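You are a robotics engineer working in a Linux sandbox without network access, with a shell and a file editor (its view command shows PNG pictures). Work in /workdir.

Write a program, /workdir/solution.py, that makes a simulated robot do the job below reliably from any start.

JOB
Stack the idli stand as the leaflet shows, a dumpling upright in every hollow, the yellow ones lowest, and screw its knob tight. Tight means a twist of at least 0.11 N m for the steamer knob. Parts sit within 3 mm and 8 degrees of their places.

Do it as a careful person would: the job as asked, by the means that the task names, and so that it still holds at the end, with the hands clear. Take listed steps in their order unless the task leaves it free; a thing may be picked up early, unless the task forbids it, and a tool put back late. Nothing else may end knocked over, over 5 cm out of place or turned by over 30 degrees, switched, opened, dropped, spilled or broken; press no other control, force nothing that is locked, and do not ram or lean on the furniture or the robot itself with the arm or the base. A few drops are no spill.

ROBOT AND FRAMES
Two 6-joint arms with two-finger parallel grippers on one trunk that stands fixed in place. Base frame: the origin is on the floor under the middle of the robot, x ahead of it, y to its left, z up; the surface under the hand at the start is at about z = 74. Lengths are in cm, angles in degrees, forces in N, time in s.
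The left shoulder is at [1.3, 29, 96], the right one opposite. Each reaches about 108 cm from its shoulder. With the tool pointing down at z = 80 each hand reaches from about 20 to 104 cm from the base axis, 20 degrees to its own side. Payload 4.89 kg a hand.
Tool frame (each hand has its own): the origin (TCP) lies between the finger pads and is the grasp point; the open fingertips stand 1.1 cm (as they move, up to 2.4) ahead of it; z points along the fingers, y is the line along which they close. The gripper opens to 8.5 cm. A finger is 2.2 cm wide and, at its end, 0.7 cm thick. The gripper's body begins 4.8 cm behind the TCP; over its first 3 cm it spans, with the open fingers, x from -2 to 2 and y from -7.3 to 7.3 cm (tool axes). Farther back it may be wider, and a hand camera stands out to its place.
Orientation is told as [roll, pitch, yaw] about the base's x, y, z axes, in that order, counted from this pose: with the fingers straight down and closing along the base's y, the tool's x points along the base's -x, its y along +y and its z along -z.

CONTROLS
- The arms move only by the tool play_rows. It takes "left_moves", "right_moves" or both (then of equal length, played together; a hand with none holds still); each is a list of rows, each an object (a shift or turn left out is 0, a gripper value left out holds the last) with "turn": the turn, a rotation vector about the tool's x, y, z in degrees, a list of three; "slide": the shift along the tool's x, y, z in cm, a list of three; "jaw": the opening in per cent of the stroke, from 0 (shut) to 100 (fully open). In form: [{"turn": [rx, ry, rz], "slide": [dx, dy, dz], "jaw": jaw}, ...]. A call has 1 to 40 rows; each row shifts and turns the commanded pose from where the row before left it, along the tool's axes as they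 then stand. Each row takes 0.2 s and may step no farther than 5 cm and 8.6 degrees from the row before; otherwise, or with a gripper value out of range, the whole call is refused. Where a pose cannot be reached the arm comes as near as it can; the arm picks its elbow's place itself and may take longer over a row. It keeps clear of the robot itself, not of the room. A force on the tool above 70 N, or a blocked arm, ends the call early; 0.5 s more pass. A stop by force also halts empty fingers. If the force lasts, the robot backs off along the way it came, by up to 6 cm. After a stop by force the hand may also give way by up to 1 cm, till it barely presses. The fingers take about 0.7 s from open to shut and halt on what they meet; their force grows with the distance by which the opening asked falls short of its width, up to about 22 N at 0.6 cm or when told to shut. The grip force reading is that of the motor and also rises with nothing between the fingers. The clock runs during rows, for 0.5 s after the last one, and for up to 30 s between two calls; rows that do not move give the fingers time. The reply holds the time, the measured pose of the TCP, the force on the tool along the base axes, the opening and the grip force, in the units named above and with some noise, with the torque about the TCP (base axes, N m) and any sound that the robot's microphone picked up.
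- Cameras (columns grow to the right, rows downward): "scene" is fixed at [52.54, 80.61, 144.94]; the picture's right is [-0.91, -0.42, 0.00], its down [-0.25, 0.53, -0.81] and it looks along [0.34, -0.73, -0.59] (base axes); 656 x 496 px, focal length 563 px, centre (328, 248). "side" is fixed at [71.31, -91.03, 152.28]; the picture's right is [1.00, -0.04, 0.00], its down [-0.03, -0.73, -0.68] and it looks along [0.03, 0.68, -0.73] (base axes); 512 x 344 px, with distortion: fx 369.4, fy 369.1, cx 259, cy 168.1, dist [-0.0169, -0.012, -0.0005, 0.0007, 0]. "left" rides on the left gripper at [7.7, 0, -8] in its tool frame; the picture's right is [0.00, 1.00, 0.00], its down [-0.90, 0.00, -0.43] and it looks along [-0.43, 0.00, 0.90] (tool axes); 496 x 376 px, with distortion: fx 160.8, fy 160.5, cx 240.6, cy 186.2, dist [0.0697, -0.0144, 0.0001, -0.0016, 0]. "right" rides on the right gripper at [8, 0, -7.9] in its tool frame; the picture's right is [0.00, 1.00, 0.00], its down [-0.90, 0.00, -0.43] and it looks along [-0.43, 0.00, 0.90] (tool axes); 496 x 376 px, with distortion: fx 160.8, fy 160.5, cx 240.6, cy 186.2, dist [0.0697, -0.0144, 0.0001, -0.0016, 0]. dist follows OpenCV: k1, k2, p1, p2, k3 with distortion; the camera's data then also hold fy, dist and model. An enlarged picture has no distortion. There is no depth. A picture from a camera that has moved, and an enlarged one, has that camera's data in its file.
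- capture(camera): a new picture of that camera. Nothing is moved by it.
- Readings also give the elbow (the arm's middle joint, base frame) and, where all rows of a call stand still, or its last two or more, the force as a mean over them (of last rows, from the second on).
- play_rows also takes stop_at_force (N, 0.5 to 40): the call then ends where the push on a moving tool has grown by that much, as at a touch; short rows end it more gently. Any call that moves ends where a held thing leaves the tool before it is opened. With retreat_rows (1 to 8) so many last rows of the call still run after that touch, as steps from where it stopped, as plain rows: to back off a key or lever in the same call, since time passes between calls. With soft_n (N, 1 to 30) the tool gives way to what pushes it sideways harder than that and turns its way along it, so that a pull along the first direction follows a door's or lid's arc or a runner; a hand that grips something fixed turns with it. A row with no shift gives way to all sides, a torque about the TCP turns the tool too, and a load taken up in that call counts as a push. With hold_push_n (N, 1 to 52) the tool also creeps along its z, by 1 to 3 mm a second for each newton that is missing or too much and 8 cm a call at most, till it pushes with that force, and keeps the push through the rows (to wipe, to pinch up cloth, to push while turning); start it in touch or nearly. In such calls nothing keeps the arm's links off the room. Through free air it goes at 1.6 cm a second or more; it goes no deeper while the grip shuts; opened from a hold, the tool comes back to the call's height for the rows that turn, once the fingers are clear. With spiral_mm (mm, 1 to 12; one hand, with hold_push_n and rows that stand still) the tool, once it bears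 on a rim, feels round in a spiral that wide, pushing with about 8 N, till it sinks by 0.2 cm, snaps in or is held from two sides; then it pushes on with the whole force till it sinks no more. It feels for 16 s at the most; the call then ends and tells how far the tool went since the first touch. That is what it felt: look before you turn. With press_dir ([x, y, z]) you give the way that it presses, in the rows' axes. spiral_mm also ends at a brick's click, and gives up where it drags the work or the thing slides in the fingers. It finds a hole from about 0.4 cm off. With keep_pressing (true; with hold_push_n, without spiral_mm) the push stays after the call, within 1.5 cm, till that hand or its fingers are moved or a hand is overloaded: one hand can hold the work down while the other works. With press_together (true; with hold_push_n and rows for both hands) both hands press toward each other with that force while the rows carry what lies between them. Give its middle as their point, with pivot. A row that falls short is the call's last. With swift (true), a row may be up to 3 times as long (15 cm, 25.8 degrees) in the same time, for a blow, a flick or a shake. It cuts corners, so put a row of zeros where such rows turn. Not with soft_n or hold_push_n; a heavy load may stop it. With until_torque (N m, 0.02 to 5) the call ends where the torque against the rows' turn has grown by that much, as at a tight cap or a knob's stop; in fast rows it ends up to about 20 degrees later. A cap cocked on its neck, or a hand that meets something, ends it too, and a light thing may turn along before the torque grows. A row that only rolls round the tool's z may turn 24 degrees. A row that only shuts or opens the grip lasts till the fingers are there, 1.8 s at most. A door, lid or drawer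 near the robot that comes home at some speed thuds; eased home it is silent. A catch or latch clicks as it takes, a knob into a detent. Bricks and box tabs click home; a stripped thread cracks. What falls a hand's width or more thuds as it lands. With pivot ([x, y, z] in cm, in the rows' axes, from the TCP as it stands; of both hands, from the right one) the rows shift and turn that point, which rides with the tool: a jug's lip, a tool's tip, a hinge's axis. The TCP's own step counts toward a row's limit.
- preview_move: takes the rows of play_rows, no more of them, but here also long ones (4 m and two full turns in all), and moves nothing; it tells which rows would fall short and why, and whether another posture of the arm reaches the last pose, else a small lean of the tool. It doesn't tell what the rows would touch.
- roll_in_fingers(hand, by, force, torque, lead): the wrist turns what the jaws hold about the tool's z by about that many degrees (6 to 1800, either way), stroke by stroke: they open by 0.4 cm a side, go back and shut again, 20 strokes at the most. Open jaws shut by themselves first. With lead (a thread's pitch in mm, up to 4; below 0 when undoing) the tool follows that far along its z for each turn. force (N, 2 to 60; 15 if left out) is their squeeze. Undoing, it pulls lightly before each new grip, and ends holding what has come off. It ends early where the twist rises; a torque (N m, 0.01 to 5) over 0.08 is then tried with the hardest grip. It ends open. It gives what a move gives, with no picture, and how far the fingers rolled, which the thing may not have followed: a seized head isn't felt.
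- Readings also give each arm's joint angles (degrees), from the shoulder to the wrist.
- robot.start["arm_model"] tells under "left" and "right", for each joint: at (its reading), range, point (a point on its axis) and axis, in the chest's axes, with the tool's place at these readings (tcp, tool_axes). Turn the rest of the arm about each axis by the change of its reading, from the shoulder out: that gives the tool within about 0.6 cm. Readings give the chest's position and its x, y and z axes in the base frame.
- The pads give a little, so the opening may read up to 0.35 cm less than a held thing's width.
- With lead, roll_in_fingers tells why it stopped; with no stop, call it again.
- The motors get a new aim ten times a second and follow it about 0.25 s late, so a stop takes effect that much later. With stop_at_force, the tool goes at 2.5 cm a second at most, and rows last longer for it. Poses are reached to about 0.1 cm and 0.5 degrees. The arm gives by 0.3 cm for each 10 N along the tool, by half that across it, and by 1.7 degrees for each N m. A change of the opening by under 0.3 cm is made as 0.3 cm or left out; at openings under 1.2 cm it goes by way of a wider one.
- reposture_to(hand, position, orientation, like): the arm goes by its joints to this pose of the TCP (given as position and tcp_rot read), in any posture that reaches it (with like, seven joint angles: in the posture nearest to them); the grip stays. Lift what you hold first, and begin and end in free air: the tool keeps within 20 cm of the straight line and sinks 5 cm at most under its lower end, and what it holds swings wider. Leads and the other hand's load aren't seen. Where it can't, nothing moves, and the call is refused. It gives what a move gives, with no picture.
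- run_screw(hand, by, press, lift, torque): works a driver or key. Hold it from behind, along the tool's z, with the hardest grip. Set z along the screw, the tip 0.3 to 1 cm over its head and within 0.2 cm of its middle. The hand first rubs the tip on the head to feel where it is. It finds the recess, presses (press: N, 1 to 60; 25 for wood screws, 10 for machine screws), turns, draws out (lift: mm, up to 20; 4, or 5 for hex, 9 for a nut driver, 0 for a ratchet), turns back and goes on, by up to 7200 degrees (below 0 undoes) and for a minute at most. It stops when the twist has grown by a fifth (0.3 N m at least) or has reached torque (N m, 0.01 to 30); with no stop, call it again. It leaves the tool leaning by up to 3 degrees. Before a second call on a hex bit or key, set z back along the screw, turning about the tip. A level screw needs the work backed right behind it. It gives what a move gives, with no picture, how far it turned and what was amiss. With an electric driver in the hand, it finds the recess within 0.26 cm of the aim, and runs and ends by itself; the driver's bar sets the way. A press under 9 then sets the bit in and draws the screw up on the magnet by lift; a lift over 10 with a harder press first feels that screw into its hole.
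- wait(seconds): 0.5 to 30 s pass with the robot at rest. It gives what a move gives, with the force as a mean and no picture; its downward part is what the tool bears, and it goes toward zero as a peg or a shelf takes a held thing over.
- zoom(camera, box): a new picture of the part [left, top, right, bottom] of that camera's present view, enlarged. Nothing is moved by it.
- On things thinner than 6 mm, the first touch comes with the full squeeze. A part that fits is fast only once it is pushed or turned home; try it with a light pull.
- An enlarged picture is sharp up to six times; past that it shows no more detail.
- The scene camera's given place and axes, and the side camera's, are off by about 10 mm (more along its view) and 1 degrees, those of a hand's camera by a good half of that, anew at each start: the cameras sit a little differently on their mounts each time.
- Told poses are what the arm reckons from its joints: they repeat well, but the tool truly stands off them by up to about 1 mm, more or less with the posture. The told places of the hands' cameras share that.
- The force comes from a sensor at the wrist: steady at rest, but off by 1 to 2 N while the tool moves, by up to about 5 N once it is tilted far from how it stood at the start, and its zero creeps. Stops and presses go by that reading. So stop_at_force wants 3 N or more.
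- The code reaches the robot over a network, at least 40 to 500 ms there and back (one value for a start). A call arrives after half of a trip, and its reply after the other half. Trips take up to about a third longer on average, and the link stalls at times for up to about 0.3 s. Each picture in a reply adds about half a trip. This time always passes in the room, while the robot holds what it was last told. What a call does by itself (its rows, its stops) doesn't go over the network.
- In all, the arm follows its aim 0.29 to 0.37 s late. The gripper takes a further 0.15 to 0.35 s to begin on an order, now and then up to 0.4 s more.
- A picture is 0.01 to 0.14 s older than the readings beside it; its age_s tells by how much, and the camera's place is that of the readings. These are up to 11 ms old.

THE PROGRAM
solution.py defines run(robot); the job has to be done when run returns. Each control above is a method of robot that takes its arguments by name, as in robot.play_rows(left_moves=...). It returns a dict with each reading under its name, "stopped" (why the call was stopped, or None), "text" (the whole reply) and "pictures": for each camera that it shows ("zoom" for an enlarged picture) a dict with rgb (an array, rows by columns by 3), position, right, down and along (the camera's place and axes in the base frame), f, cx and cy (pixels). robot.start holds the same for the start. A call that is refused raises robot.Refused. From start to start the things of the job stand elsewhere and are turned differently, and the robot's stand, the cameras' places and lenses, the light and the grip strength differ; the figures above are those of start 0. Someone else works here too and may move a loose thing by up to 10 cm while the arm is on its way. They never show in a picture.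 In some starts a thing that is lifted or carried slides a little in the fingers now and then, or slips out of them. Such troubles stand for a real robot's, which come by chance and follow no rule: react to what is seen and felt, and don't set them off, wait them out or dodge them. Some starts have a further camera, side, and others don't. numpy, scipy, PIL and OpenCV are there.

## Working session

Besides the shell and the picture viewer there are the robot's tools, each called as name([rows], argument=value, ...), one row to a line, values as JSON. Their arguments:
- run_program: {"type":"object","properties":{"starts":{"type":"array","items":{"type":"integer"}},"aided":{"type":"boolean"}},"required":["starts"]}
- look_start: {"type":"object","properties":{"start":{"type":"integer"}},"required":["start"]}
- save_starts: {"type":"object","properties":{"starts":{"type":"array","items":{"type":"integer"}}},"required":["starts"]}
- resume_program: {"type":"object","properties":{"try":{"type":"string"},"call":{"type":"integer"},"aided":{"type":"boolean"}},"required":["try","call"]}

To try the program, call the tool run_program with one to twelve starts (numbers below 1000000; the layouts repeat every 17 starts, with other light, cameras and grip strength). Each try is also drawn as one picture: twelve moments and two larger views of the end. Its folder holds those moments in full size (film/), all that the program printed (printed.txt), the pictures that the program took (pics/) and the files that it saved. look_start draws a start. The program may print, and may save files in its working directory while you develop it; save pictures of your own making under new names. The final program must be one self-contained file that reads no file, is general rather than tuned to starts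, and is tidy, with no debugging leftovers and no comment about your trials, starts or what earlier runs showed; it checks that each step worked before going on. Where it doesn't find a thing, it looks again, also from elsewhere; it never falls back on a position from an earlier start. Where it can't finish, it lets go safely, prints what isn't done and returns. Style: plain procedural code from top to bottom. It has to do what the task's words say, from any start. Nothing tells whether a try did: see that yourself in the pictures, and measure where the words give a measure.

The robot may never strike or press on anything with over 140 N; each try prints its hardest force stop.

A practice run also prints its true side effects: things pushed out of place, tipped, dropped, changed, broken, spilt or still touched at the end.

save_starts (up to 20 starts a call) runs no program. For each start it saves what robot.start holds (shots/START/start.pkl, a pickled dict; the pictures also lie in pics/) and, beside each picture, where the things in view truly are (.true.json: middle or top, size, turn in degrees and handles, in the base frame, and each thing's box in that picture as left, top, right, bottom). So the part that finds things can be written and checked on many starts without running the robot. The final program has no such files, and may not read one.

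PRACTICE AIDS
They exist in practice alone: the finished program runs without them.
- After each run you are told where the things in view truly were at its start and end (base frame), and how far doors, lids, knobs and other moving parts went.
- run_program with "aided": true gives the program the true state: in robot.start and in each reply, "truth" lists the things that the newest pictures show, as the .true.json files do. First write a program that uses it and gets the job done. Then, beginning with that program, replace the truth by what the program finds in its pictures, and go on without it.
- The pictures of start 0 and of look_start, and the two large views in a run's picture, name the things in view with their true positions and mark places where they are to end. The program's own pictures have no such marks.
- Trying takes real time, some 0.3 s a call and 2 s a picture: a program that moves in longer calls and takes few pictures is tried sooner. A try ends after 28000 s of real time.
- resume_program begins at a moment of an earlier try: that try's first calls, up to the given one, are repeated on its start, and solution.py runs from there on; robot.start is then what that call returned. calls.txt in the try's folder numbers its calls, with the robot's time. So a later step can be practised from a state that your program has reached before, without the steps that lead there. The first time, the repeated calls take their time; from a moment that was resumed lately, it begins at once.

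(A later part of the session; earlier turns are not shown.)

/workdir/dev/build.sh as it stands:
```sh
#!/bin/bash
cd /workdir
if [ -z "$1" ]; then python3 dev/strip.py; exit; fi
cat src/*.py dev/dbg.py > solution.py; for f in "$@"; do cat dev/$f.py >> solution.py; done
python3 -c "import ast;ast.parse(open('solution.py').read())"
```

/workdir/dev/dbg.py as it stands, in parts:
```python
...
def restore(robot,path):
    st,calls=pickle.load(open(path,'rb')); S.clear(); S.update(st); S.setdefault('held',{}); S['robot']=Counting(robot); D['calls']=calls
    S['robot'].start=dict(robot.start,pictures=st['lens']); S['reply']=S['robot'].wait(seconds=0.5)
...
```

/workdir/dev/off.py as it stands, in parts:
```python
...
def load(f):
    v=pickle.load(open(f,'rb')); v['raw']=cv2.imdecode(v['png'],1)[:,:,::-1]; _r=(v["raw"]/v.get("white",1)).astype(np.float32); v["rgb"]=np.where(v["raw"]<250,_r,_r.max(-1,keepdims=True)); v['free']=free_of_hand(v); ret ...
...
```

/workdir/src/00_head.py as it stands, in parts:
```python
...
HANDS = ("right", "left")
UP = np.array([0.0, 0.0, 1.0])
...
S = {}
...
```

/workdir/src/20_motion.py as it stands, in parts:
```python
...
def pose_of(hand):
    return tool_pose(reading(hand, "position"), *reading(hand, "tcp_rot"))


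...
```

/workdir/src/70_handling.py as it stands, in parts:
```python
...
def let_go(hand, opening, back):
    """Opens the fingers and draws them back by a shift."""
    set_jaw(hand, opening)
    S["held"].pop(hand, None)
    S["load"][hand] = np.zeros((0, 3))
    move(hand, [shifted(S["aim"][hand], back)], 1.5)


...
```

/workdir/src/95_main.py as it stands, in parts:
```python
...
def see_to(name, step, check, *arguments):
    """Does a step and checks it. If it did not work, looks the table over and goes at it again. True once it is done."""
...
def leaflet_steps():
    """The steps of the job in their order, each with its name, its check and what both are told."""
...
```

```bash
cd /workdir; sed -n 1,270p src/80_rims*
```

```text
# ---------------------------------------------------------------- plates

def rim_pose(middle, way, side, lean):
    """The pose that grips a level plate's rim at a bearing from its middle, the camera to one side or the other."""
    grip = middle + (PLATE_RADIUS - 0.125) * heading(way) + RIM_GRIP_HEIGHT * UP
    return tool_pose(grip, -side * lean, 0, way - 90 * side, (0, 0, fingertip(0.5) - 0.58))


def strain(hand, pose):
    """How hard a pose is for an arm; infinite if it is out of reach."""
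    stretch, twist, _, _ = posture(hand, pose)
    return 6 * max(0, stretch - 75) + max(0, abs(twist) - 140) if reachable(hand, pose) else np.inf


def stack_yaw(tiers):
    """The yaw that some stacked plates have in common."""
    return tiers[0]["yaw"] + np.mean([wrap(tier["yaw"] - tiers[0]["yaw"], 90) for tier in tiers])


def rim_grips(hand, plate, thing):
    """The pose to take a plate and the plate's yaw on the stand, such that there is room at both ends. Or None.

    A gripped plate may settle at any lean to the fingers, so the stand has to be in reach for the least and the most.
    """
    low, high = (at_height(S["foot"]["at"], height) for height in (S["stack"] + DECK_THICKNESS, ROD_HEIGHT + 2.5))
    yaw, home, choices = bearing(plate[:3, 0]), bearing(S["shoulder"][hand] - low), []
    finals = stack_yaw(S["tiers"]) + np.arange(0, 360, 90) if S["tiers"] else yaw + np.arange(0, 360, 30)
    for side, final, corner in itertools.product((1, -1), finals, np.arange(0, 360, 22.5)):
        if abs(wrap(final + corner - home)) < 80:
            pose = rim_pose(plate[:3, 3], yaw + corner, side, RIM_LEAN)
            cost = strain(hand, pose) + max(strain(hand, rim_pose(high, final + corner, side, lean)) for lean in (3, 29))
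            cost += abs(wrap(final + corner - home)) / 2 + abs(wrap(final - yaw)) / 4
            choices += [(cost, pose, side, final, corner)] if cost < np.inf else []
    for enough in (0.8, 0.3):
        for _, pose, side, final, corner in sorted(choices, key=lambda choice: choice[0]):
            ends = [rim_pose(low, final + corner, side, lean) for lean in (3, 29)]
            if min(clearance(hand, end, 2.0, "rod") for end in ends) > 0.3 and room_for(hand, pose, 2.0, thing) > enough:
                return pose, final
    return None


def lying_plate(hand, thing):
    """The pose of a loose plate, which may lean on something, as a hand's camera sees it from above. Or None."""
    middle = at_height(thing["at"], DECK_HEIGHT)
    view = go_and_see(hand, middle, at_height(middle, 36), PLATE_RADIUS + 2)
    if view is None:
        return None
    guesses = [frame(onto_plane(view, project(view, middle), middle + 0.1 * tilt * UP), tilt * heading(way))
               for tilt in (0, 12, 24, 36) for way in range(0, 360, 45 if tilt else 360)]
    poses = [pose for pose in (plate_pose(view, guess, 3.0, level=False) for guess in guesses) if pose is not None]
    plate, score = track_plate(view, poses) if poses else (None, 0.0)
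    trace(view, "lying", len(poses), score, plate is not None and (plate[:3, 3], tilt_of(plate[:3, 2]), bearing(plate[:3, 2])))
    return plate if score > 0.45 else None


def drag_plate(thing, plate, way):
    """Hooks the shut fingers behind a loose plate's rim and draws it over the table, about a given way."""
    middle = plate[:3, 3]
    slope = frame(middle, tilt_of(plate[:3, 2]) * heading(bearing(plate[:3, 2]) + 90))
    for turn, hand in itertools.product((0, 20, -20, 40, -40), hands_for(middle)):
        out = heading(way + turn)
        hooks = [slope @ tool_pose((PLATE_RADIUS - 1.55) * out + 0.2 * UP, 0, 0, way + turn + side, (0, 0, fingertip(0.5)))
                 for side in (90, -90)]
        pose = best_pose(hand, [hook for hook in hooks if reachable(hand, shifted(hook, 6.5 * out))], 0.5, thing)
        if pose is not None and charted(S["top"], [middle + 11 * out])[0]:
            break
    else:
        raise Failed("there is no room to draw a plate clear")
    travel(hand, pose @ frame((0, 0, -2.5)), opening=0.0)
    if follow(hand, [pose], 0.4, stop_at_force=3.0):
        lift(hand, 0.15)
    follow(hand, [shifted(S["aim"][hand], 6.5 * out)], 0.4, stop_at_force=10.0)
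    trace(look(hand, middle + 6 * out, 14), "dragged", hand, turn, reading(hand, "force"))
    move(hand, [shifted(S["aim"][hand], -0.4 * out), shifted(S["aim"][hand], 4 * UP - 0.8 * out)], 0.4)
    scan(hand, middle + 6 * out, 22)


def level_plates():
    """Draws clear the loose plates that lean on something or lie under the edge of the stacked ones."""
    for _ in range(4):
        for thing in listed("plate"):
            plate = lying_plate(hands_for(thing["at"])[0], thing)
            if plate is not None and tilt_of(plate[:3, 2]) > 3:
                drag_plate(thing, plate, bearing(plate[:3, 2]))
                break
            if plate is not None and S["tiers"] and span(plate[:3, 3], S["foot"]["at"]) < 2 * PLATE_RADIUS:
                drag_plate(thing, plate, bearing(plate[:3, 3] - S["foot"]["at"]))
                break
        else:
            return


def take_plate():
    """Picks up a plate by its rim. Returns the hand and the plate's yaw on the stand."""
    thing, _ = find("plate")
    for hand in sorted(HANDS, key=lambda hand: span(S["shoulder"][hand], thing["at"]) - (10 if hand == "left" else 0)):
        middle = at_height(thing["at"], DECK_HEIGHT)
        view = go_and_see(hand, middle, at_height(middle, 34), PLATE_RADIUS + 1)
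        plate = view and plate_pose(view, frame(middle), 2.0)
        if plate is None:
            continue
        plate = frame(onto_plane(view, project(view, plate[:3, 3]), middle), bearing(plate[:3, 0]) * UP)
        grip = rim_grips(hand, plate, thing)
        trace(view, "plate", plate[:3, 3], bearing(plate[:3, 0]), grip and grip[1])
        if grip is not None:
            break
    else:
        raise Failed("a plate cannot be gripped")
    pose, yaw = grip
    travel(hand, pose @ frame((0, 0, -3.0)), opening=2.0)
    view = look(hand, plate[:3, 3], PLATE_RADIUS)
    seen = plate_pose(view, plate, 0.8, turns=[-3, 0, 3])
    trace(view, "before grip", None if seen is None else seen[:3, 3] - plate[:3, 3])
    if seen is None:
        raise Failed("the plate has moved")
    touch_free(hand, shifted(pose, seen[:3, 3] - plate[:3, 3]))
    set_jaw(hand, 0.0)
    S["held"][hand] = {"shape": "plate", "pose": np.linalg.inv(pose_of(hand)) @ seen, "from": seen}
    drop_from_list(thing)
    lift(hand, 3.5, 1.0)
    plate_in_hand(hand)
    return hand, yaw


def plate_in_hand(hand):
    """Sees anew how the held plate lies in the fingers, and returns its pose."""
    check_grip(hand)
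    held, tips = S["held"][hand]["pose"], np.array([0, 0, fingertip(0.5)])
    view = look(hand, apply(pose_of(hand), held[:3, 3]), PLATE_RADIUS)
    for rolls, turns in (([0], [0]), (range(-12, 13, 3), range(-9, 10, 3))):
        guesses = [view["tool"] @ frame(tips, (hinge, roll, 0)) @ frame(-tips) @ held @ frame(turn=turn * UP)
                   for hinge in range(-30, 31, 2) for roll in rolls for turn in turns]
        seen, score = track_plate(view, guesses)
        trace(view, "in hand", score, turn_of(np.linalg.inv(view["tool"] @ held) @ seen), opening_of(hand), reading(hand, "grasp_force"))
        if score > 0.48:
            S["held"][hand]["pose"] = held = np.linalg.inv(view["tool"]) @ seen
            S["load"][hand] = apply(held, [PLATE_RADIUS * ring / 6 * heading(way) - DECK_HEIGHT * UP
                                           for ring in range(1, 7) for way in range(0, 360, 60 // ring)])
            return seen
    raise Failed("the plate is not seen in the hand")


def holding(hand, place, yaw):
    """The pose of the tool that has the held plate level at a place."""
    return frame(place, yaw * UP) @ np.linalg.inv(S["held"][hand]["pose"])


def put_plate_back(hand):
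    """Lays the held plate down where it was taken from."""
    plate = S["held"][hand]["from"]
    carry(hand, holding(hand, plate[:3, 3] + 3 * UP, bearing(plate[:3, 0])), 1.7)
    plate_in_hand(hand)
    follow(hand, [holding(hand, plate[:3, 3], bearing(plate[:3, 0]))], 0.5, stop_at_force=6.0)
    let_go(hand, 2.0, -3.5 * S["aim"][hand][:3, 2])


def centre_plate(hand, tip, yaw):
    """Brings the held plate's hole over the rod's tip, as the other hand's camera sees both."""
    hover = tip + 1.0 * UP
    carry(hand, holding(hand, hover + 2 * UP, yaw), 1.7)
    plate_in_hand(hand)
    move(hand, [holding(hand, hover, yaw)], 1.0)
    for _ in range(4):
        plate = pose_of(hand) @ S["held"][hand]["pose"]
        view = look(other_hand(hand), plate[:3, 3], PLATE_RADIUS - 1)
        shifts = itertools.product(np.arange(-0.6, 0.7, 0.15), np.arange(-0.6, 0.7, 0.15), [0])
        seen, score = track_plate(view, [shifted(plate, shift) for shift in shifts], 0.05)
        hole = onto_plane(view, project(view, seen[:3, 3]), plate[:3, 3])
        trace(view, "watch", score, hole - tip, seen[2, 3] - plate[2, 3], turn_of(np.linalg.inv(plate) @ seen))
        if score < 0.4:
            raise Failed("the plate is not seen over the rod")
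        if span(hole, tip) < 0.04:
            return
        move(hand, [shifted(S["aim"][hand], (tip - hole) * [1, 1, 0])])


def thread_plate():
    """Threads a plate on the rod while the other hand watches from above, and lets it down on the stack."""
    hand, yaw = take_plate()
    for _ in range(4):
        hover = holding(hand, at_height(S["foot"]["at"], ROD_HEIGHT + 2.5), yaw)
        over_stand(other_hand(hand), ROD_HEIGHT + 27, [hover, raised(hover), S["aim"][hand]])
        if span(holding(hand, S["foot"]["at"], yaw)[:3, 3], hover[:3, 3]) > 1.5:
            park(other_hand(hand))
            continue
        tip = see_tip(other_hand(hand))
        centre_plate(hand, tip, yaw)
        stopped = follow(hand, [shifted(S["aim"][hand], -2.7 * UP)], 0.3, stop_at_force=4.0)
        if not stopped and plate_in_hand(hand)[2, 3] < tip[2] - 0.9:
            break
        lift(hand, 4.0, 1.0)
        carry(hand, shifted(hover, 13 * heading(bearing(hover[:3, 3] - tip))), 1.7)
    else:
        raise Failed("the plate did not go on the rod")
    park(other_hand(hand))
    deck = at_height(plate_in_hand(hand)[:3, 3], S["stack"] + DECK_THICKNESS + 0.05)
    follow(hand, [holding(hand, deck + 2.5 * UP, yaw), holding(hand, deck, yaw)], 0.5, stop_at_force=6.0)
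    trace(None, "plate down", plate_in_hand(hand)[:3, 3] - deck)
    let_go(hand, 2.0, -3.5 * S["aim"][hand][:3, 2])


def top_plate(view, deck, yaws):
    """The pose of the plate that lies on the stand at a height, or None."""
    middle = at_height(S["foot"]["at"], deck)
    shifts = list(itertools.product((-0.25, 0, 0.25), (-0.25, 0, 0.25), [0]))
    seen, score = track_plate(view, [frame(middle + shift, yaw * UP) for yaw in yaws for shift in shifts], 0.1, 70)
    trace(view, "top plate", score, seen[:3, 3] - middle, bearing(seen[:3, 0]), tilt_of(seen[:3, 2]))
    if score < min(0.33 + 0.25 * np.linalg.norm(seen[:3, 3] - middle), 0.5) or abs(seen[2, 3] - middle[2]) > 1.0:
        return None
    return shifted(seen, onto_plane(view, project(view, seen[:3, 3]), middle) - seen[:3, 3])


def plate_is_on():
    """Whether a new plate lies on the stack, as its steam holes show. Notes it as a tier."""
    hand, deck = hands_for(S["foot"]["at"])[0], S["stack"] + DECK_THICKNESS
    middle = at_height(S["foot"]["at"], deck)
    view = go_and_see(hand, middle, at_height(middle, ROD_HEIGHT + 22), PLATE_RADIUS + 1)
    plate = view and plate_pose(view, frame(middle), 2.0)
    trace(view, "plate on", plate is not None and (plate[:3, 3] - middle, bearing(plate[:3, 0])))
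    if plate is None or abs(plate[2, 3] - middle[2]) > 1.0:
        return False
    S["tiers"].append({"deck": deck, "yaw": bearing(plate[:3, 0]), "filled": [], "askew": []})
    S["stack"] = deck
    return True


# ---------------------------------------------------------------- dumplings

def see_top_plate(hand):
    """A picture of the top plate from where the hand is, and that plate's pose."""
    tier = S["tiers"][-1]
    for turns in (range(-6, 7, 2), range(-44, 45, 2)):
        view = look(hand, at_height(S["foot"]["at"], tier["deck"]), PLATE_RADIUS)
        plate = top_plate(view, tier["deck"], tier["yaw"] + np.array(turns))
        if plate is not None:
            tier["yaw"], S["foot"]["at"] = bearing(plate[:3, 0]), plate[:3, 3]
            return view, plate
        see_stand(hand)
    raise Failed("the plate on the stand is not seen")


def seat(plate, index, shape):
    """Where the middle of a dumpling lies that sits in a hollow of a plate."""
    return apply(plate, HOLLOW_OFFSET * heading(45 + 90 * index) + (WAIST[shape] - HOLLOW_DEPTH) * UP)


def release_in_hollow(hand, index):
    """Lowers the held dumpling from above into a hollow, lets it go and draws the hand up."""
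    held = S["held"][hand]
    _, plate = see_top_plate(hand)
    check_grip(hand)
    pose = shifted(S["aim"][hand], seat(plate, index, held["shape"]) + RELEASE_HEIGHT * UP - apply(pose_of(hand), held["point"]))
    move(hand, [shifted(pose, 1.5 * UP)], 1.5)
    if not follow(hand, [pose], 0.4, stop_at_force=3.5):
        follow(hand, [pose])
    let_go(hand, SOFT_GRIP + 0.45, 3.5 * UP)
    move(hand, [shifted(S["aim"][hand], 3 * UP)], opening=STROKE)


def camera_over(point, radius):
    """The hand whose camera looks down on a point of the stand. One goes there if none is."""
    for hand in HANDS:
        if span((pose_of(hand) @ mount_of(hand))[:3, 3], point) < 2 and in_sight(hand, pose_of(hand), point, radius):
            return hand
    for hand in hands_for(point):
        pose = viewpoint(hand, point, at_height(point, ROD_HEIGHT + 13 + 1.5 * radius), radius)
        if pose is not None:
            travel(hand, pose, opening=STROKE)
```

```bash
cd /workdir; sed -n 271,530p src/80_rims*
```

```text
            return hand
    raise Failed("no hand can look down on the stand")


def in_hollow(hand, kind, index):
    """The upright dumpling that a hand's camera sees in a hollow from where it is, and how far off the middle. Or None."""
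    middle = seat(see_top_plate(hand)[1], index, kind)
    view = look(hand, middle, 3.6)
    seen, score = silhouette(view, kind, middle, UP, 0.8)
    seen = onto_plane(view, project(view, seen), middle)
    if kind == "round":
        upright = score > 0.55 and sample(hues(view["rgb"])["yellow"].astype(np.uint8), project(view, seen)[None, None]).all()
    else:
        star = pleats(view, seen + TIP_OVER_WAIST * UP, 0.3)[1]
        upright = score > 0.35 and star > 0.17
        trace(None, "star", star)
    trace(view, "set", middle, seen - middle, score, upright)
    return ({"kind": kind, "shape": kind, "axis": UP, "at": seen}, span(seen, middle)) if upright else None


def lift_off_plate(thing, way):
    """Takes a dumpling from the top plate, with a finger on either side of a way if there is room. Returns the hand."""
    opening = SOFT_GRIP + 0.55
    for askew, pitch, hand in itertools.product((0.1, 0.35, 0.7, 1.1), (LEAN, 50), hands_for(thing["at"])):
        poses = all_round(thing["at"] + RELEASE_HEIGHT * UP, pitch, GRIP_POINT[thing["shape"]], way)
        pose = best_pose(hand, [pose for pose in poses if abs(pose[:3, 1] @ heading(way)) < askew], opening, "hollow", least=0.0)
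        if pose is not None:
            break
    else:
        raise Failed("there is no room to grip a dumpling on the plate")
    travel(hand, shifted(pose, 3.5 * UP), opening=opening)
    seen = sight(hand, thing["shape"], thing["at"], thing["axis"])
    pose, thing["at"] = shifted(pose, seen - thing["at"]), seen
    move(hand, [shifted(pose, 2 * UP)])
    if follow(hand, [pose], 0.3, stop_at_force=3.0):
        lift(hand, 0.1)
    grasp(hand, thing)
    S["held"][hand]["pitch"] = pitch
    check_grip(hand)
    lift(hand, 4.5, 1.5)
    return hand


def any_lie(view, kind, middle, reach, step, known):
    """The best fit of a dumpling that lies anyhow near a point, away from known places: score, middle, axis."""
    for place in known:
        ring = place + 2.3 * np.array([heading(a) for a in range(0, 360, 20)])
        cv2.fillConvexPoly(view["free"], project(view, ring).astype(np.int32), 0)
    fits = [(*silhouette(view, kind, middle, axis, reach, 0.06), axis) for axis in [UP] + tilted_axes(step)]
    seen, score, axis = max(fits, key=lambda fit: fit[1])
    return score, onto_plane(view, project(view, seen), middle), axis


def stray_on_plate(kind):
    """A dumpling that lies on the top plate and is not noted as set, or None."""
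    tier = S["tiers"][-1]
    middle = at_height(S["foot"]["at"], tier["deck"] + 0.5)
    hand = camera_over(middle, PLATE_RADIUS)
    view, plate = see_top_plate(hand)
    known = [seat(plate, index, kind) for index in tier["filled"] + tier["askew"]]
    for _ in range(4):
        place = any_lie(view, kind, plate[:3, 3] + 0.5 * UP, PLATE_RADIUS - 1.5, 20, known)[1]
        rise = np.clip(0.6 * (min(span(place, hollow(index)) for index in range(4)) - 0.9), 0, HOLLOW_DEPTH)
        place = onto_plane(view, project(view, place), place + rise * UP)
        close = look(hand, place, 3.6)
        score, place, axis = any_lie(close, kind, place, 0.6, 8, known)
        trace(close, "stray", score, apply(np.linalg.inv(plate), place), tilt_of(axis), bearing(axis), fullness(close, kind, place))
        if score > 0.55 and fullness(close, kind, place) > 0.9:
            return {"kind": kind, "shape": kind, "axis": axis, "at": place - 0.3 * UP}
        known.append(place)
    return None


def clear_plate(kind):
    """If the table holds fewer dumplings than are left to set, takes those that lie astray off the top plate."""
    tier = S["tiers"][-1]
    wanted = 4 * LAYERS[len(S["tiers"]) - 1:].count(kind) - len(tier["filled"] + tier["askew"])
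    for _ in range(6 if len(listed(kind)) < wanted else 0):
        thing = stray_on_plate(kind)
        if thing is None:
            return
        hand = lift_off_plate(thing, bearing(thing["axis"]))
        check_grip(hand)
        put_down(hand, free_spots(hand, 5.0) or free_spots(hand, 3.0))


def set_dumpling(kind, index):
    """Fetches a dumpling and sets it into a hollow of the top plate."""
    hand = fetch(kind, (LEAN, 50), hollow(index), "hollow")
    held, place = S["held"][hand], hollow(index) + (WAIST[kind] + RELEASE_HEIGHT) * UP
    pose = best_pose(hand, all_round(place, held["pitch"], held["point"]), SOFT_GRIP + 0.45, "hollow", least=-0.15)
    if pose is None:
        raise Failed("there is no room to set a dumpling into its hollow")
    carry(hand, shifted(pose, 4 * UP))
    release_in_hollow(hand, index)


def centre_dumpling(kind, index):
    """Makes sure that a dumpling sits upright in a hollow, and sets it anew while it is off the middle."""
    for allowed in (0.22, 0.24, 0.26, 0.28, np.inf):
        found = in_hollow(camera_over(hollow(index), 3.6), kind, index)
        if found is None:
            raise Failed("a dumpling does not sit upright in its hollow")
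        if found[1] < allowed:
            return
        release_in_hollow(lift_off_plate(found[0], bearing(found[0]["at"] - hollow(index))), index)


def fill_plate(kind):
    """Centres the dumplings that sit askew in the top plate, and sets one into each empty hollow."""
    tier = S["tiers"][-1]
    if S["attempt"]:
        clear_plate(kind)
    for index in sorted((0, 2, 1, 3), key=lambda index: index not in tier["askew"]):
        if index not in tier["filled"]:
            if index not in tier["askew"]:
                set_dumpling(kind, index)
            centre_dumpling(kind, index)
            tier["filled"].append(index)
            S["slid"] = 0
            checkpoint("d%dp%d" % (len(tier["filled"]), len(S["tiers"])))


def plate_is_full(kind):
    """Whether a dumpling sits upright in the middle of each hollow of the top plate. Notes where one does or sits askew."""
    tier, centred, askew = S["tiers"][-1], [], []
    for index in (3, 0, 1, 2):
        found = in_hollow(camera_over(hollow(index), 3.6), kind, index)
        if found is not None:
            (centred if found[1] < (0.35 if index in tier["filled"] else 0.25) else askew).append(index)
    tier.update(filled=centred, askew=askew)
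    return len(centred) == 4


def mend_plate():
    """Sees to it that the dumplings of the top plate still sit as they were set."""
    kind = LAYERS[len(S["tiers"]) - 1]
    if not plate_is_full(kind):
        fill_plate(kind)
        if not plate_is_full(kind):
            raise Failed("the dumplings of the top plate are out of place")


# ---------------------------------------------------------------- the knob

def push(hand, force, rows=({},) * 5, **options):
    """Plays rows while the tool pushes ahead with a force."""
    note(hand, S["robot"].play_rows(**{hand + "_moves": list(rows)}, hold_push_n=force, **options))


def feel_down(hand, pose):
    """Lowers the held knob from a pose till it bears on something. Returns the tool's height there."""
    move(hand, [shifted(S["aim"][hand], UP * max(0.0, pose[2, 3] + 0.3 - S["aim"][hand][2, 3])), shifted(pose, 0.3 * UP)], 1.5)
    move(hand, [pose])
    follow(hand, [shifted(pose, -1.5 * UP)], 0.15, stop_at_force=3.5)
    push(hand, 5)
    trace(None, "feel", pose_of(hand)[:3, 3] - pose[:3, 3], reading(hand, "force"))
    return pose_of(hand)[2, 3]


def roll_knob(hand, by):
    """Rolls the knob along its thread. True if it has become hard to turn."""
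    stopped = note(hand, S["robot"].roll_in_fingers(hand=hand, by=by, force=20, torque=0.15, lead=LEAD * np.sign(by)))
    trace(None, "roll", S["reply"]["text"].split("fingers rolled")[-1].replace("\n", " "), pose_of(hand)[:3, 3])
    return stopped


def start_knob():
    """Sets the knob on the rod, makes sure that it sinks over the tip, and gives it its first turns."""
    hand = fetch("knob", (0,), at_height(S["foot"]["at"], ROD_HEIGHT - 3), "rod")
    point = S["held"][hand]["point"]
    for _ in range(3):
        poses = all_round(at_height(S["foot"]["at"], ROD_HEIGHT + WAIST["knob"] + 1.5), 0, point + [3.5, 0, 0])
        efforts = [strain(hand, pose) + strain(hand, pose @ frame((3.5, 0, 0))) + abs(posture(hand, pose)[1]) / 9
                   for pose in poses]
        carry(hand, poses[np.argmin(efforts)])
        check_grip(hand)
        if see_stand(hand):
            break
    else:
        raise Failed("the stand was not found")
    tip, middle = see_tip(hand), apply(pose_of(hand), point)
    view = look(hand, middle, 3.0)
    seen, score = silhouette(view, "knob", middle, UP, 0.8)
    trace(view, "held knob", (seen - middle) @ pose_of(hand)[:3, :3], score, point)
    if score < 0.3 or np.linalg.norm(seen - middle) > 0.35:
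        raise Failed("the knob does not sit straight in the fingers")
    pose = shifted(S["aim"][hand], tip + (WAIST["knob"] + 0.5) * UP - middle)
    on_tip = feel_down(hand, pose @ frame((0, 0.6, 0)))
    if feel_down(hand, pose) > on_tip - 0.15:
        push(hand, 8, spiral_mm=3)
        trace(None, "spiral", pose_of(hand)[:3, 3] - pose[:3, 3], reading(hand, "force"))
        if pose_of(hand)[2, 3] > on_tip - 0.15:
            raise Failed("the knob did not go on the rod")
    roll_knob(hand, 600)
    let_go(hand, WIDTH["knob"] + 1.7, 3.5 * UP)


def knob_height():
    """How far the knob stands above the top spacer, seen at a slant. None if it is not on the rod."""
    hand = hands_for(S["foot"]["at"])[0]
    middle = at_height(S["foot"]["at"], S["stack"] + WAIST["knob"])
    eye = middle + 20 * heading(bearing(S["shoulder"][hand] - middle)) + 18 * UP
    if go_and_see(hand, middle, eye, PLATE_RADIUS, pitches=(-15, -30, 0)) is None:
        raise Failed("the knob cannot be seen from the side")
    middle = at_height(see_top_plate(hand)[1][:3, 3], S["stack"] + WAIST["knob"])
    view = look(hand, middle, 3.4)
    seen, score = silhouette(view, "knob", middle + 0.3 * UP, UP, 0.7)
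    seen = onto_plane(view, project(view, seen), middle, heading(bearing(eye - middle)))
    trace(view, "knob height", seen - middle, score)
    return seen[2] - middle[2] if score > 0.45 else None


def knob_is_on():
    return knob_height() is not None


def tighten_knob():
    """Screws the knob down. For the last twist the hand presses on it, so that the stand does not turn along."""
    hand = min(HANDS, key=lambda hand: knob_stretch(hand, S["foot"]["at"]))
    over_stand(hand)
    middle = at_height(S["foot"]["at"], S["stack"] + 0.4 + WAIST["knob"])
    pose = min(all_round(middle, 0, GRIP_POINT["knob"]), key=lambda pose: abs(posture(hand, pose)[1]))
    travel(hand, shifted(pose, 2.5 * UP), opening=WIDTH["knob"] + 1.7)
    view = look(hand, middle, 3.4)
    seen, score = silhouette(view, "knob", middle, UP, 0.9)
    trace(view, "knob there", (seen - middle) @ pose[:3, :3], score)
    if score < 0.35 or np.linalg.norm(seen - middle) > 0.6:
        raise Failed("the knob is not on the rod")
    touch_free(hand, pose)
    if S["attempt"]:
        roll_knob(hand, -270)
    S["twist"] = 0.0
    if any(roll_knob(hand, 900) for _ in range(4)):
        if posture(hand, pose_of(hand))[1] < -40:
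            move(hand, [S["aim"][hand] @ frame(turn=-90 * UP)])
        rest = reading(hand, "torque")[2]
        set_jaw(hand, 0.0)
        if abs(opening_of(hand) - WIDTH["knob"]) > 0.5:
            let_go(hand, WIDTH["knob"] + 1.7, 4 * UP)
            raise Failed("the fingers missed the knob")
        push(hand, 12)
        for _ in range(10):
            push(hand, 12, [{"turn": [0, 0, 2.5]}] * 3)
            S["twist"] = reading(hand, "torque")[2] - rest
            trace(None, "twist", S["twist"], rest, reading(hand, "force"))
            if S["twist"] > FINAL_TWIST:
                break
    let_go(hand, WIDTH["knob"] + 1.7, 4 * UP)


def knob_is_tight():
    height = knob_height() if S.get("twist", 0.0) > FINAL_TWIST else None
    return height is not None and height < 0.35
```

```bash
cd /workdir; ls runs | tail -12; ls runs/051_start165/state*; grep -n "c7[12][0-9] " runs/051_start165/log.txt | cut -c1-200 | tail -20
cat > dev/t6.py <<'E'

def run(robot):
    restore(robot,'/workdir/runs/051_start165/state_spacer_3.pkl')
    steps=leaflet_steps()[-5:]
    for hand in HANDS:
        S["aim"][hand]=pose_of(hand)
    let_go("left",2.0,3*UP)
    while steps and see_to(*steps[0]): steps.pop(0)
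    print('left',[s[0] for s in steps])
E
dev/build.sh full t6; echo built
```

```text
050_start158
050_start159
051_start144
051_start160
051_start161
051_start162
051_start163
051_start164
051_start165
051_start166
051_start167
051_start168
runs/051_start165/state_d1p1.pkl
runs/051_start165/state_d1p2.pkl
runs/051_start165/state_d2p1.pkl
runs/051_start165/state_d2p2.pkl
runs/051_start165/state_d3p1.pkl
runs/051_start165/state_d3p2.pkl
runs/051_start165/state_d4p1.pkl
runs/051_start165/state_d4p2.pkl
runs/051_start165/state_finding_the_parts.pkl
runs/051_start165/state_full1.pkl
runs/051_start165/state_full2.pkl
runs/051_start165/state_plate_1.pkl
runs/051_start165/state_plate_2.pkl
runs/051_start165/state_room_for_the_plates.pkl
runs/051_start165/state_room_for_the_stand.pkl
runs/051_start165/state_spacer_1.pkl
runs/051_start165/state_spacer_2.pkl
runs/051_start165/state_spacer_3.pkl
272:299 c710 t1208 plate on False
273:300 c715 t1217 plate [79.77 12.06 75.41] 21.24 2.89
274:301 c717 t1221 before grip [0.06 0.   0.04]
275:302 c722 t1228 in hand 0.67 [-14.67 -14.21   0.42] 0.48 28.3
276:303 c722 t1228 over 3
277:304 c724 t1232 stand [-0.01 -0.01  0.  ] 0.97
278:305 c725 t1232 tip [-0.02  0.    0.  ] 0.64
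279:306 c725 t1232 carry [ 7  7 11 11 13 13 15 19 19 20 20 21 21 18]
280:307 c726 t1232 REPLY play_rows stopped in row 16 (left hand): the held thing left the tool; the comma [] [(8.52, 0.1, [-0.2, 0.4, -0.1]), (0.0, 24.9, [-0.4, -0.3, -0.2])]
281:308 c726 t1236 FAILED plate 3 the left hand was stopped in row 16 (left hand): the held thing left the tool; the commanded pose is now the measured one 
282:309 c729 t1238 lost 
built
```

resume_program(try="051_start165", call=726)

```text
start 165: the program ran to its end; ended at 2031 s after 369 calls; force stops 0; side effects: none; picture: runs/052_start165/film.png
truly, at the start (base frame, cm): steamer foot middle [85.1, -7.8, 81.9], turned -71.0 degrees; short spacer middle [58.4, 14.4, 75.0], turned 44.0 degrees; steamer plate middle [72.0, 12.0, 75.2], turned -90.0 degrees; round dumpling middle [89.8, -48.9, 75.5], turned -126.0 degrees; round dumpling middle [73.7, -23.0, 76.5], turned 51.0 degrees; round dumpling middle [91.7, -26.3, 75.5], turned 129.0 degrees; round dumpling middle [80.7, -40.2, 76.5], turned -134.0 degrees; long spacer middle [69.0, -16.7, 76.2], turned 11.0 degrees; steamer plate middle [78.7, 37.9, 75.2], turned -46.0 degrees; pointed dumpling middle [70.4, -3.4, 75.8], turned 87.0 degrees; pointed dumpling middle [64.1, -9.5, 75.8], turned 65.0 degrees; pointed dumpling middle [60.1, -33.0, 75.8], turned -165.0 degrees; pointed dumpling middle [93.3, -34.6, 75.8], turned -20.0 degrees; long spacer middle [65.5, -1.5, 76.2], turned 114.0 degrees; steamer plate middle [93.3, 20.7, 75.2], turned -53.0 degrees; pointed dumpling middle [66.7, -39.7, 76.8], turned -153.0 degrees
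truly, at the end (base frame, cm): steamer foot middle [85.2, -7.9, 81.9], turned -69.0 degrees; short spacer middle [85.2, -7.9, 76.2], turned 32.0 degrees; steamer plate middle [85.3, -8.0, 77.2], turned -86.0 degrees; round dumpling middle [89.1, -11.3, 77.8], turned 65.0 degrees; round dumpling middle [88.7, -4.1, 77.8], turned 74.0 degrees; round dumpling middle [81.8, -11.9, 77.8], turned 159.0 degrees; round dumpling middle [81.5, -4.8, 77.8], turned -113.0 degrees; long spacer middle [85.2, -7.9, 79.7], turned -9.0 degrees; steamer plate middle [85.2, -8.0, 86.6], turned -86.0 degrees; pointed dumpling middle [88.5, -3.8, 82.8], turned 147.0 degrees; pointed dumpling middle [81.9, -11.8, 82.8], turned 55.0 degrees; pointed dumpling middle [88.6, -4.1, 87.5], turned 124.0 degrees; pointed dumpling middle [81.2, -4.6, 82.8], turned 13.0 degrees; long spacer middle [85.2, -7.9, 84.4], turned 92.0 degrees; steamer plate middle [85.2, -7.9, 81.9], turned -84.0 degrees; pointed dumpling middle [81.9, -11.9, 87.5], turned -163.0 degrees
plate 3: a plate cannot be gripped
left []
```

```bash
cd /workdir; cut -c1-200 runs/052_start165/log.txt | head -60
```

```text
1 c655 t1300 FAILED plate 3 a plate cannot be gripped 
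2 c679 t1338 stock [('fo', [85, -8]), ('po', [88, -56]), ('po', [97, -55]), ('po', [60, -33]), ('po', [67, -40]), ('kn', [110, -35]), ('sp', [66, 28]), ('pl', [82, 8])]
3 c681 t1342 lying 15 0.82 [80.93  7.46 77.41] 20.95 101.42
4 c686 t1360 dragged left 0 [-0.1 -2.7  1.9]
5 c691 t1369 lying 18 0.77 [79.57 13.33 75.45] 0.30 -53.82
6 c694 t1378 plate on False
7 c696 t1380 top plate 0.72 [ 0.01  0.   -0.01] 6.09 0.21
8 c697 t1380 star 0.34
9 c697 t1380 set [ 89.28 -11.18  82.21] [-0.02  0.21  0.  ] 0.50 True
10 c699 t1382 top plate 0.82 [ 0.02  0.   -0.03] 6.09 0.14
11 c700 t1382 star 0.42
12 c700 t1382 set [88.53 -3.87 82.22] [0.04 0.11 0.  ] 0.45 True
13 c702 t1384 top plate 0.83 [ 0.    0.02 -0.06] 6.11 0.14
14 c703 t1384 star 0.34
15 c703 t1384 set [81.21 -4.62 82.21] [0.04 0.04 0.  ] 0.50 True
16 c705 t1385 top plate 0.76 [-0.04 -0.   -0.06] 6.06 0.10
17 c706 t1385 star 0.39
18 c706 t1385 set [ 81.94 -11.94  82.21] [0.03 0.2  0.  ] 0.57 True
19 c711 t1395 plate [79.57 13.33 75.41] 9.14 4.02
20 c713 t1399 before grip [0.11 0.04 0.02]
21 c718 t1406 in hand 0.70 [-0.09  0.33  0.26] 0.83 31.3
22 c718 t1406 over 3
23 c720 t1410 stand [-0.08 -0.04  0.  ] 0.97
24 c721 t1410 tip [ 0.05 -0.    0.  ] 0.62
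25 c721 t1410 carry [ 7  7 14 14 14 16 16 20 21 21 21 21 21 17]
26 c723 t1416 in hand 0.65 [-0.12  0.04 -0.07] 0.83 30.7
27 c725 t1418 watch 0.76 [-0.27 -0.21  1.  ] -0.05 [0.36 0.33 0.07]
28 c727 t1419 watch 0.77 [-0.01  0.06  1.01] -0.09 [0.17 0.37 0.06]
29 c729 t1420 watch 0.78 [ 0.01 -0.09  1.03] -0.07 [0.3  0.43 0.09]
30 c731 t1422 watch 0.77 [-0.51  0.6   0.99] 2.84 [-14.29 -14.76   0.19]
31 c734 t1426 in hand 0.74 [-14.3  -14.57   0.32] 0.48 28.5
32 c735 t1428 carry [20 20 20 20 20 20 20 20]
33 c736 t1430 over 3
34 c738 t1432 stand [0.05 0.01 0.  ] 0.97
35 c739 t1432 tip [ 0.03 -0.02  0.  ] 0.67
36 c739 t1432 carry [20 20 20 20 20 20 20 20]
37 c741 t1435 in hand 0.68 [0.36 0.42 0.02] 0.48 28.3
38 c743 t1437 watch 0.79 [-0.24 -0.18  1.02] -0.07 [ 0.36  0.39 -0.1 ]
39 c745 t1438 watch 0.78 [ 0.03 -0.02  1.02] -0.08 [ 0.11  0.36 -0.08]
40 c747 t1441 in hand 0.67 [ 0.03  0.06 -0.05] 0.48 28.4
41 c749 t1445 in hand 0.70 [0.05 0.08 0.07] 0.48 29.1
42 c751 t1448 in hand 0.66 [-0.14 -0.09 -0.05] 0.48 28.3
43 c751 t1448 plate down [ 0.01  0.01 -0.03]
44 c756 t1459 plate on [ 0.05 -0.05 -0.03] 3.95
45 c756 t1459 CHECKPOINT plate_3
49 c764 t1475 fit pointed 0.025 0.40 [ 60.04 -33.02  75.17] -0.05 [(0.031, 136)]
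50 c766 t1482 sight pointed [ 0.01 -0.03  0.  ] 0.78
51 c772 t1490 squeeze 0 3.49 0.6
52 c774 t1492 held dumpling [ 59.94 -33.12  80.31] [0.03 0.09 0.03] 0.40 1.00 True 3.43
53 c774 t1492 carry [ 8  8  8  8  8  8  8  8  8  8  8  8  8  8  8  8  8  8  8  8  8  8  8  8  8  8  8  8  8  8  8  8  8  8  8 13 13 13 14 15 15 15 15 15 15 14 14 14 13 13 13 13 14 14 14 15 15 16 17 18
 18 19 20 21 20 20 20 20 20 19 18 18]
54 c778 t1512 top plate 0.83 [ 0.07 -0.12 -0.01] 3.95 0.50
55 c779 t1512 held dumpling [88.65 -3.94 91.43] [0.06 0.04 0.05] 0.29 1.00 True 3.43
56 c787 t1523 top plate 0.81 [ 0.01  0.06 -0.05] 3.99 0.23
57 c788 t1523 star 0.49
58 c788 t1523 set [88.68 -4.06 86.9 ] [-0.02  0.03  0.  ] 0.56 True
59 c788 t1523 CHECKPOINT d1p3
63 c796 t1537 fit pointed 0.024 0.29 [ 66.62 -39.72  76.18] 0.97 [(0.03, 36)]
64 c798 t1543 sight pointed [0.07 0.03 0.  ] 0.78
65 c804 t1552 squeeze 0 3.49 0.5
```

View /workdir/runs/052_start165/film.png

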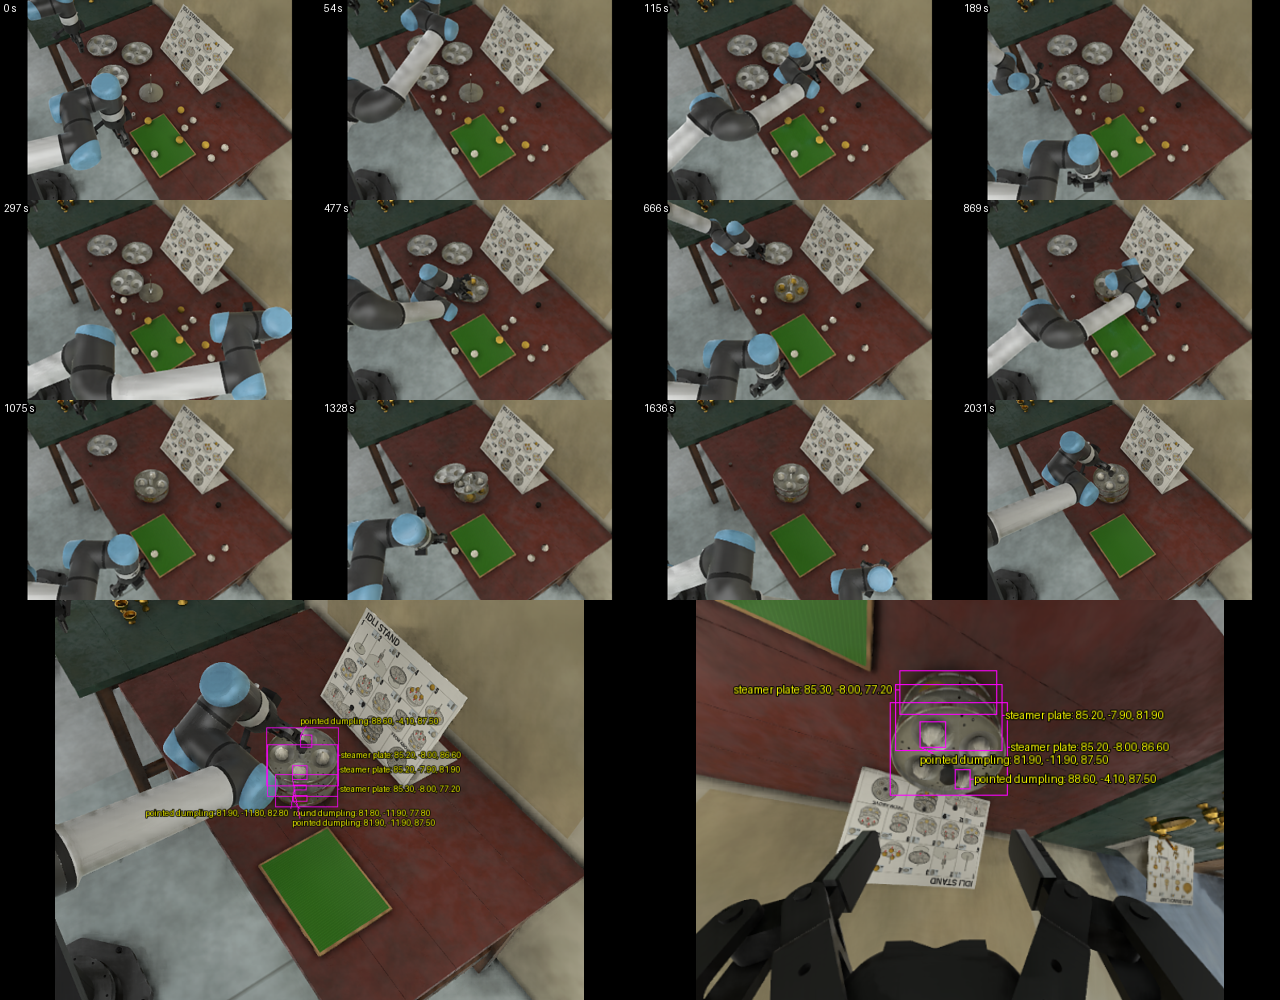

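```bash
cd /workdir; ls runs/052_start165/film; cut -c1-200 runs/052_start165/log.txt | sed -n 60,200p | grep -v "carry\|^ "
```

```text
00_0s.png
01_54s.png
02_115s.png
03_189s.png
04_297s.png
05_477s.png
06_666s.png
07_869s.png
08_1075s.png
09_1328s.png
10_1636s.png
11_2031s.png
65 c804 t1552 squeeze 0 3.49 0.5
66 c806 t1554 held dumpling [ 66.64 -39.62  81.19] [ 0.01 -0.03  0.01] 0.52 1.00 True 3.49
68 c808 t1559 top plate 0.81 [-0.06  0.07  0.02] 3.96 0.15
69 c809 t1559 held dumpling [ 81.91 -11.97  91.53] [-0.02  0.02 -0.01] 0.35 1.00 True 3.49
70 c817 t1570 top plate 0.81 [ 0.   -0.01 -0.02] 4.37 0.18
71 c818 t1570 star 0.34
72 c818 t1570 set [ 81.83 -11.87  86.92] [0.08 0.   0.  ] 0.52 True
73 c818 t1570 CHECKPOINT d2p3
77 c826 t1585 fit pointed 0.026 0.50 [ 87.86 -55.53  75.1 ] -0.12 [(0.03, 35)]
78 c828 t1591 sight pointed [-0.04 -0.04  0.  ] 0.73
79 c834 t1599 squeeze 0 3.49 0.3
80 c836 t1601 held dumpling [ 87.82 -55.57  80.14] [0.02 0.09 0.03] 0.48 1.00 True 3.43
82 c838 t1609 top plate 0.85 [ 0.04 -0.09 -0.05] 4.39 0.17
83 c839 t1609 held dumpling [81.26 -4.47 91.28] [-0.03  0.02 -0.02] 0.32 1.00 True 3.43
84 c847 t1620 top plate 0.87 [ 0.02  0.07 -0.08] 4.34 0.10
85 c848 t1620 star 0.40
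86 c848 t1620 set [81.3  -4.54 86.91] [0.04 0.08 0.  ] 0.53 True
87 c848 t1620 CHECKPOINT d3p3
91 c856 t1636 fit pointed 0.025 0.28 [ 96.64 -55.03  75.18] -0.04 [(0.031, 36)]
92 c858 t1642 sight pointed [-0.04 -0.03  0.  ] 0.74
93 c864 t1650 squeeze 0 3.43 0.6
94 c866 t1652 held dumpling [ 96.63 -55.13  80.2 ] [0.01 0.12 0.02] 0.47 1.00 True 3.43
96 c869 t1666 top plate 0.82 [-0.03 -0.02  0.  ] 4.35 0.11
97 c870 t1666 held dumpling [ 89.16 -11.36  91.57] [-0.05 -0.17 -0.05] 0.37 1.00 True 3.43
98 c878 t1677 top plate 0.82 [-0.01  0.01 -0.02] 4.34 0.17
99 c879 t1677 star 0.41
100 c879 t1677 set [ 89.15 -11.33  86.91] [0.09 0.03 0.  ] 0.53 True
101 c879 t1677 CHECKPOINT d4p3
102 c880 t1677 top plate 0.81 [-0.   -0.   -0.03] 4.38 0.16
103 c881 t1677 star 0.41
104 c881 t1677 set [ 89.16 -11.34  86.91] [0.09 0.02 0.  ] 0.54 True
105 c883 t1680 top plate 0.76 [ 0.05 -0.02 -0.05] 4.30 0.16
106 c884 t1680 star 0.46
107 c884 t1680 set [88.66 -4.02 86.92] [ 0.02 -0.04  0.  ] 0.53 True
108 c886 t1682 top plate 0.74 [-0.02  0.04 -0.04] 4.38 0.14
109 c887 t1682 star 0.43
110 c887 t1682 set [81.3  -4.53 86.92] [0.05 0.   0.  ] 0.46 True
111 c889 t1684 top plate 0.77 [-0.04 -0.   -0.03] 4.34 0.26
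112 c890 t1684 star 0.35
113 c890 t1684 set [ 81.81 -11.87  86.93] [0.13 0.06 0.  ] 0.53 True
114 c890 t1684 CHECKPOINT full3
115 c897 t1697 rests [66.25 28.13 75.61] [(0.87, 'short', 0, 1.4), (0.57, 'short', 0, 2.4), (0.5, 'long', 0, 3.2)]
117 c899 t1704 sight short [-0.   -0.05  0.  ] 0.94
118 c903 t1710 squeeze 0 1.84 30.6
120 c906 t1720 stand [ 0.27 -0.03  0.  ] 0.62
121 c907 t1720 tip [-0.06  0.08  0.  ] 0.64
122 c908 t1720 spacer held [0.53 0.55 0.56 0.49 0.4 ] [ 0.08 -0.07  0.  ]
124 c914 t1729 over 3
125 c917 t1738 stand [-0.3  -0.03  0.  ] 0.96
126 c919 t1740 spacer on 0.71 0.53
127 c919 t1740 CHECKPOINT spacer_4
128 c925 t1752 rests [109.83 -34.79  75.61] [(0.76, 'knob', 0, 1.8), (0.57, 'knob', 180, 1.7), (0.57, 'knob', 180, 0.7)]
130 c927 t1762 sight knob [ 0.01 -0.04  0.  ] 0.72
131 c931 t1768 squeeze 0 2.87 30.9
133 c938 t1785 put down 34.90 0.33 [66.   -6.   73.91]
134 c944 t1795 rests [65.9  -5.94 75.61] [(0.75, 'knob', 0, 1.8), (0.59, 'knob', 180, 1.7), (0.56, 'knob', 180, 0.7)]
136 c946 t1801 sight knob [0.04 0.03 0.  ] 0.66
137 c950 t1807 squeeze 0 2.87 30.4
139 c954 t1819 stand [0.06 0.04 0.  ] 0.80
140 c955 t1819 tip [0.03 0.   0.  ] 0.68
141 c956 t1819 held knob [-0.08  0.02 -0.06] 0.47 [-0.02 -0.    1.72]
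142 c959 t1822 REPLY play_rows stopped in row 7 (right hand): the force on the tool changed by as muc [] [(2.87, 31.0, [0.7, -0.4, 1.3]), (2.96, 0.1, [-0.2, -0.5, 0.9])]
143 c960 t1826 feel [ 0.01  0.01 -0.46] [ 0.3 -0.5  4.7]
144 c963 t1829 REPLY play_rows stopped in row 8 (right hand): the force on the tool changed by as muc [] [(2.87, 30.8, [2.9, 2.3, 1.1]), (2.96, 0.1, [-0.1, -0.8, 0.8])]
145 c964 t1833 feel [ 0.01  0.03 -0.87] [3.3 2.  3.8]
146 c965 t1884 roll : 600.0 strokes: 5 [85.23 -7.93 92.89]
147 c970 t1889 top plate 0.59 [-0.02 -0.04 -0.08] 4.27 0.24
148 c971 t1889 knob height [-0.01  0.03  0.4 ] 0.77
149 c971 t1889 CHECKPOINT knob
150 c971 t1889 over 3
151 c973 t1894 stand [0.   0.03 0.  ] 0.97
152 c975 t1898 knob there [-0.03  0.01 -0.02] 0.67
153 c978 t1965 roll : 900.0 strokes: 7 [85.28 -7.9  92.68]
154 c979 t1965 REPLY roll_in_fingers the twist at the wrist rose to the torque asked for [] [(4.17, 0.1, [0.1, -0.9, 0.3]), (2.96, 0.0, [-0.2, -0.8, 1.4])]
155 c979 t2017 roll : 633.0 strokes: 6 stopped: the twist at the wrist rose to the torque asked for [85.23 -7.91 92.48]
156 c983 t2025 twist 0.22 -0.03 [-0.5 -1.4 10.8]
157 c988 t2031 top plate 0.63 [ 0.05 -0.03 -0.06] 4.04 0.17
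158 c989 t2031 knob height [-0.    0.    0.02] 0.80
159 c989 t2031 CHECKPOINT tightening
```

```bash
cd /workdir; python3 - <<'E'
import pickle,cv2,numpy as np,glob
ims=[]
for f in sorted(glob.glob('runs/052_start165/v15[178]*.pkl'))+glob.glob('runs/052_start165/v004*.pkl'):
    v=pickle.load(open(f,'rb')); ims.append(cv2.imdecode(v['png'],1)); print(f,ims[-1].shape)
im=cv2.imread('runs/052_start165/film.png'); 
ims=[cv2.resize(i,(496,376)) for i in ims]+[cv2.resize(im[640:840,830:1090],(496,376),interpolation=cv2.INTER_CUBIC)]
while len(ims)%3: ims.append(ims[0]*0)
cv2.imwrite('/tmp/v0.png',np.vstack([np.hstack(ims[i:i+3]) for i in range(0,len(ims),3)]))
E
```

```text
runs/052_start165/v151_stand.pkl (375, 496, 3)
runs/052_start165/v157_top_plate.pkl (375, 496, 3)
runs/052_start165/v158_knob_height.pkl (375, 496, 3)
runs/052_start165/v004_dragged.pkl (375, 496, 3)
```

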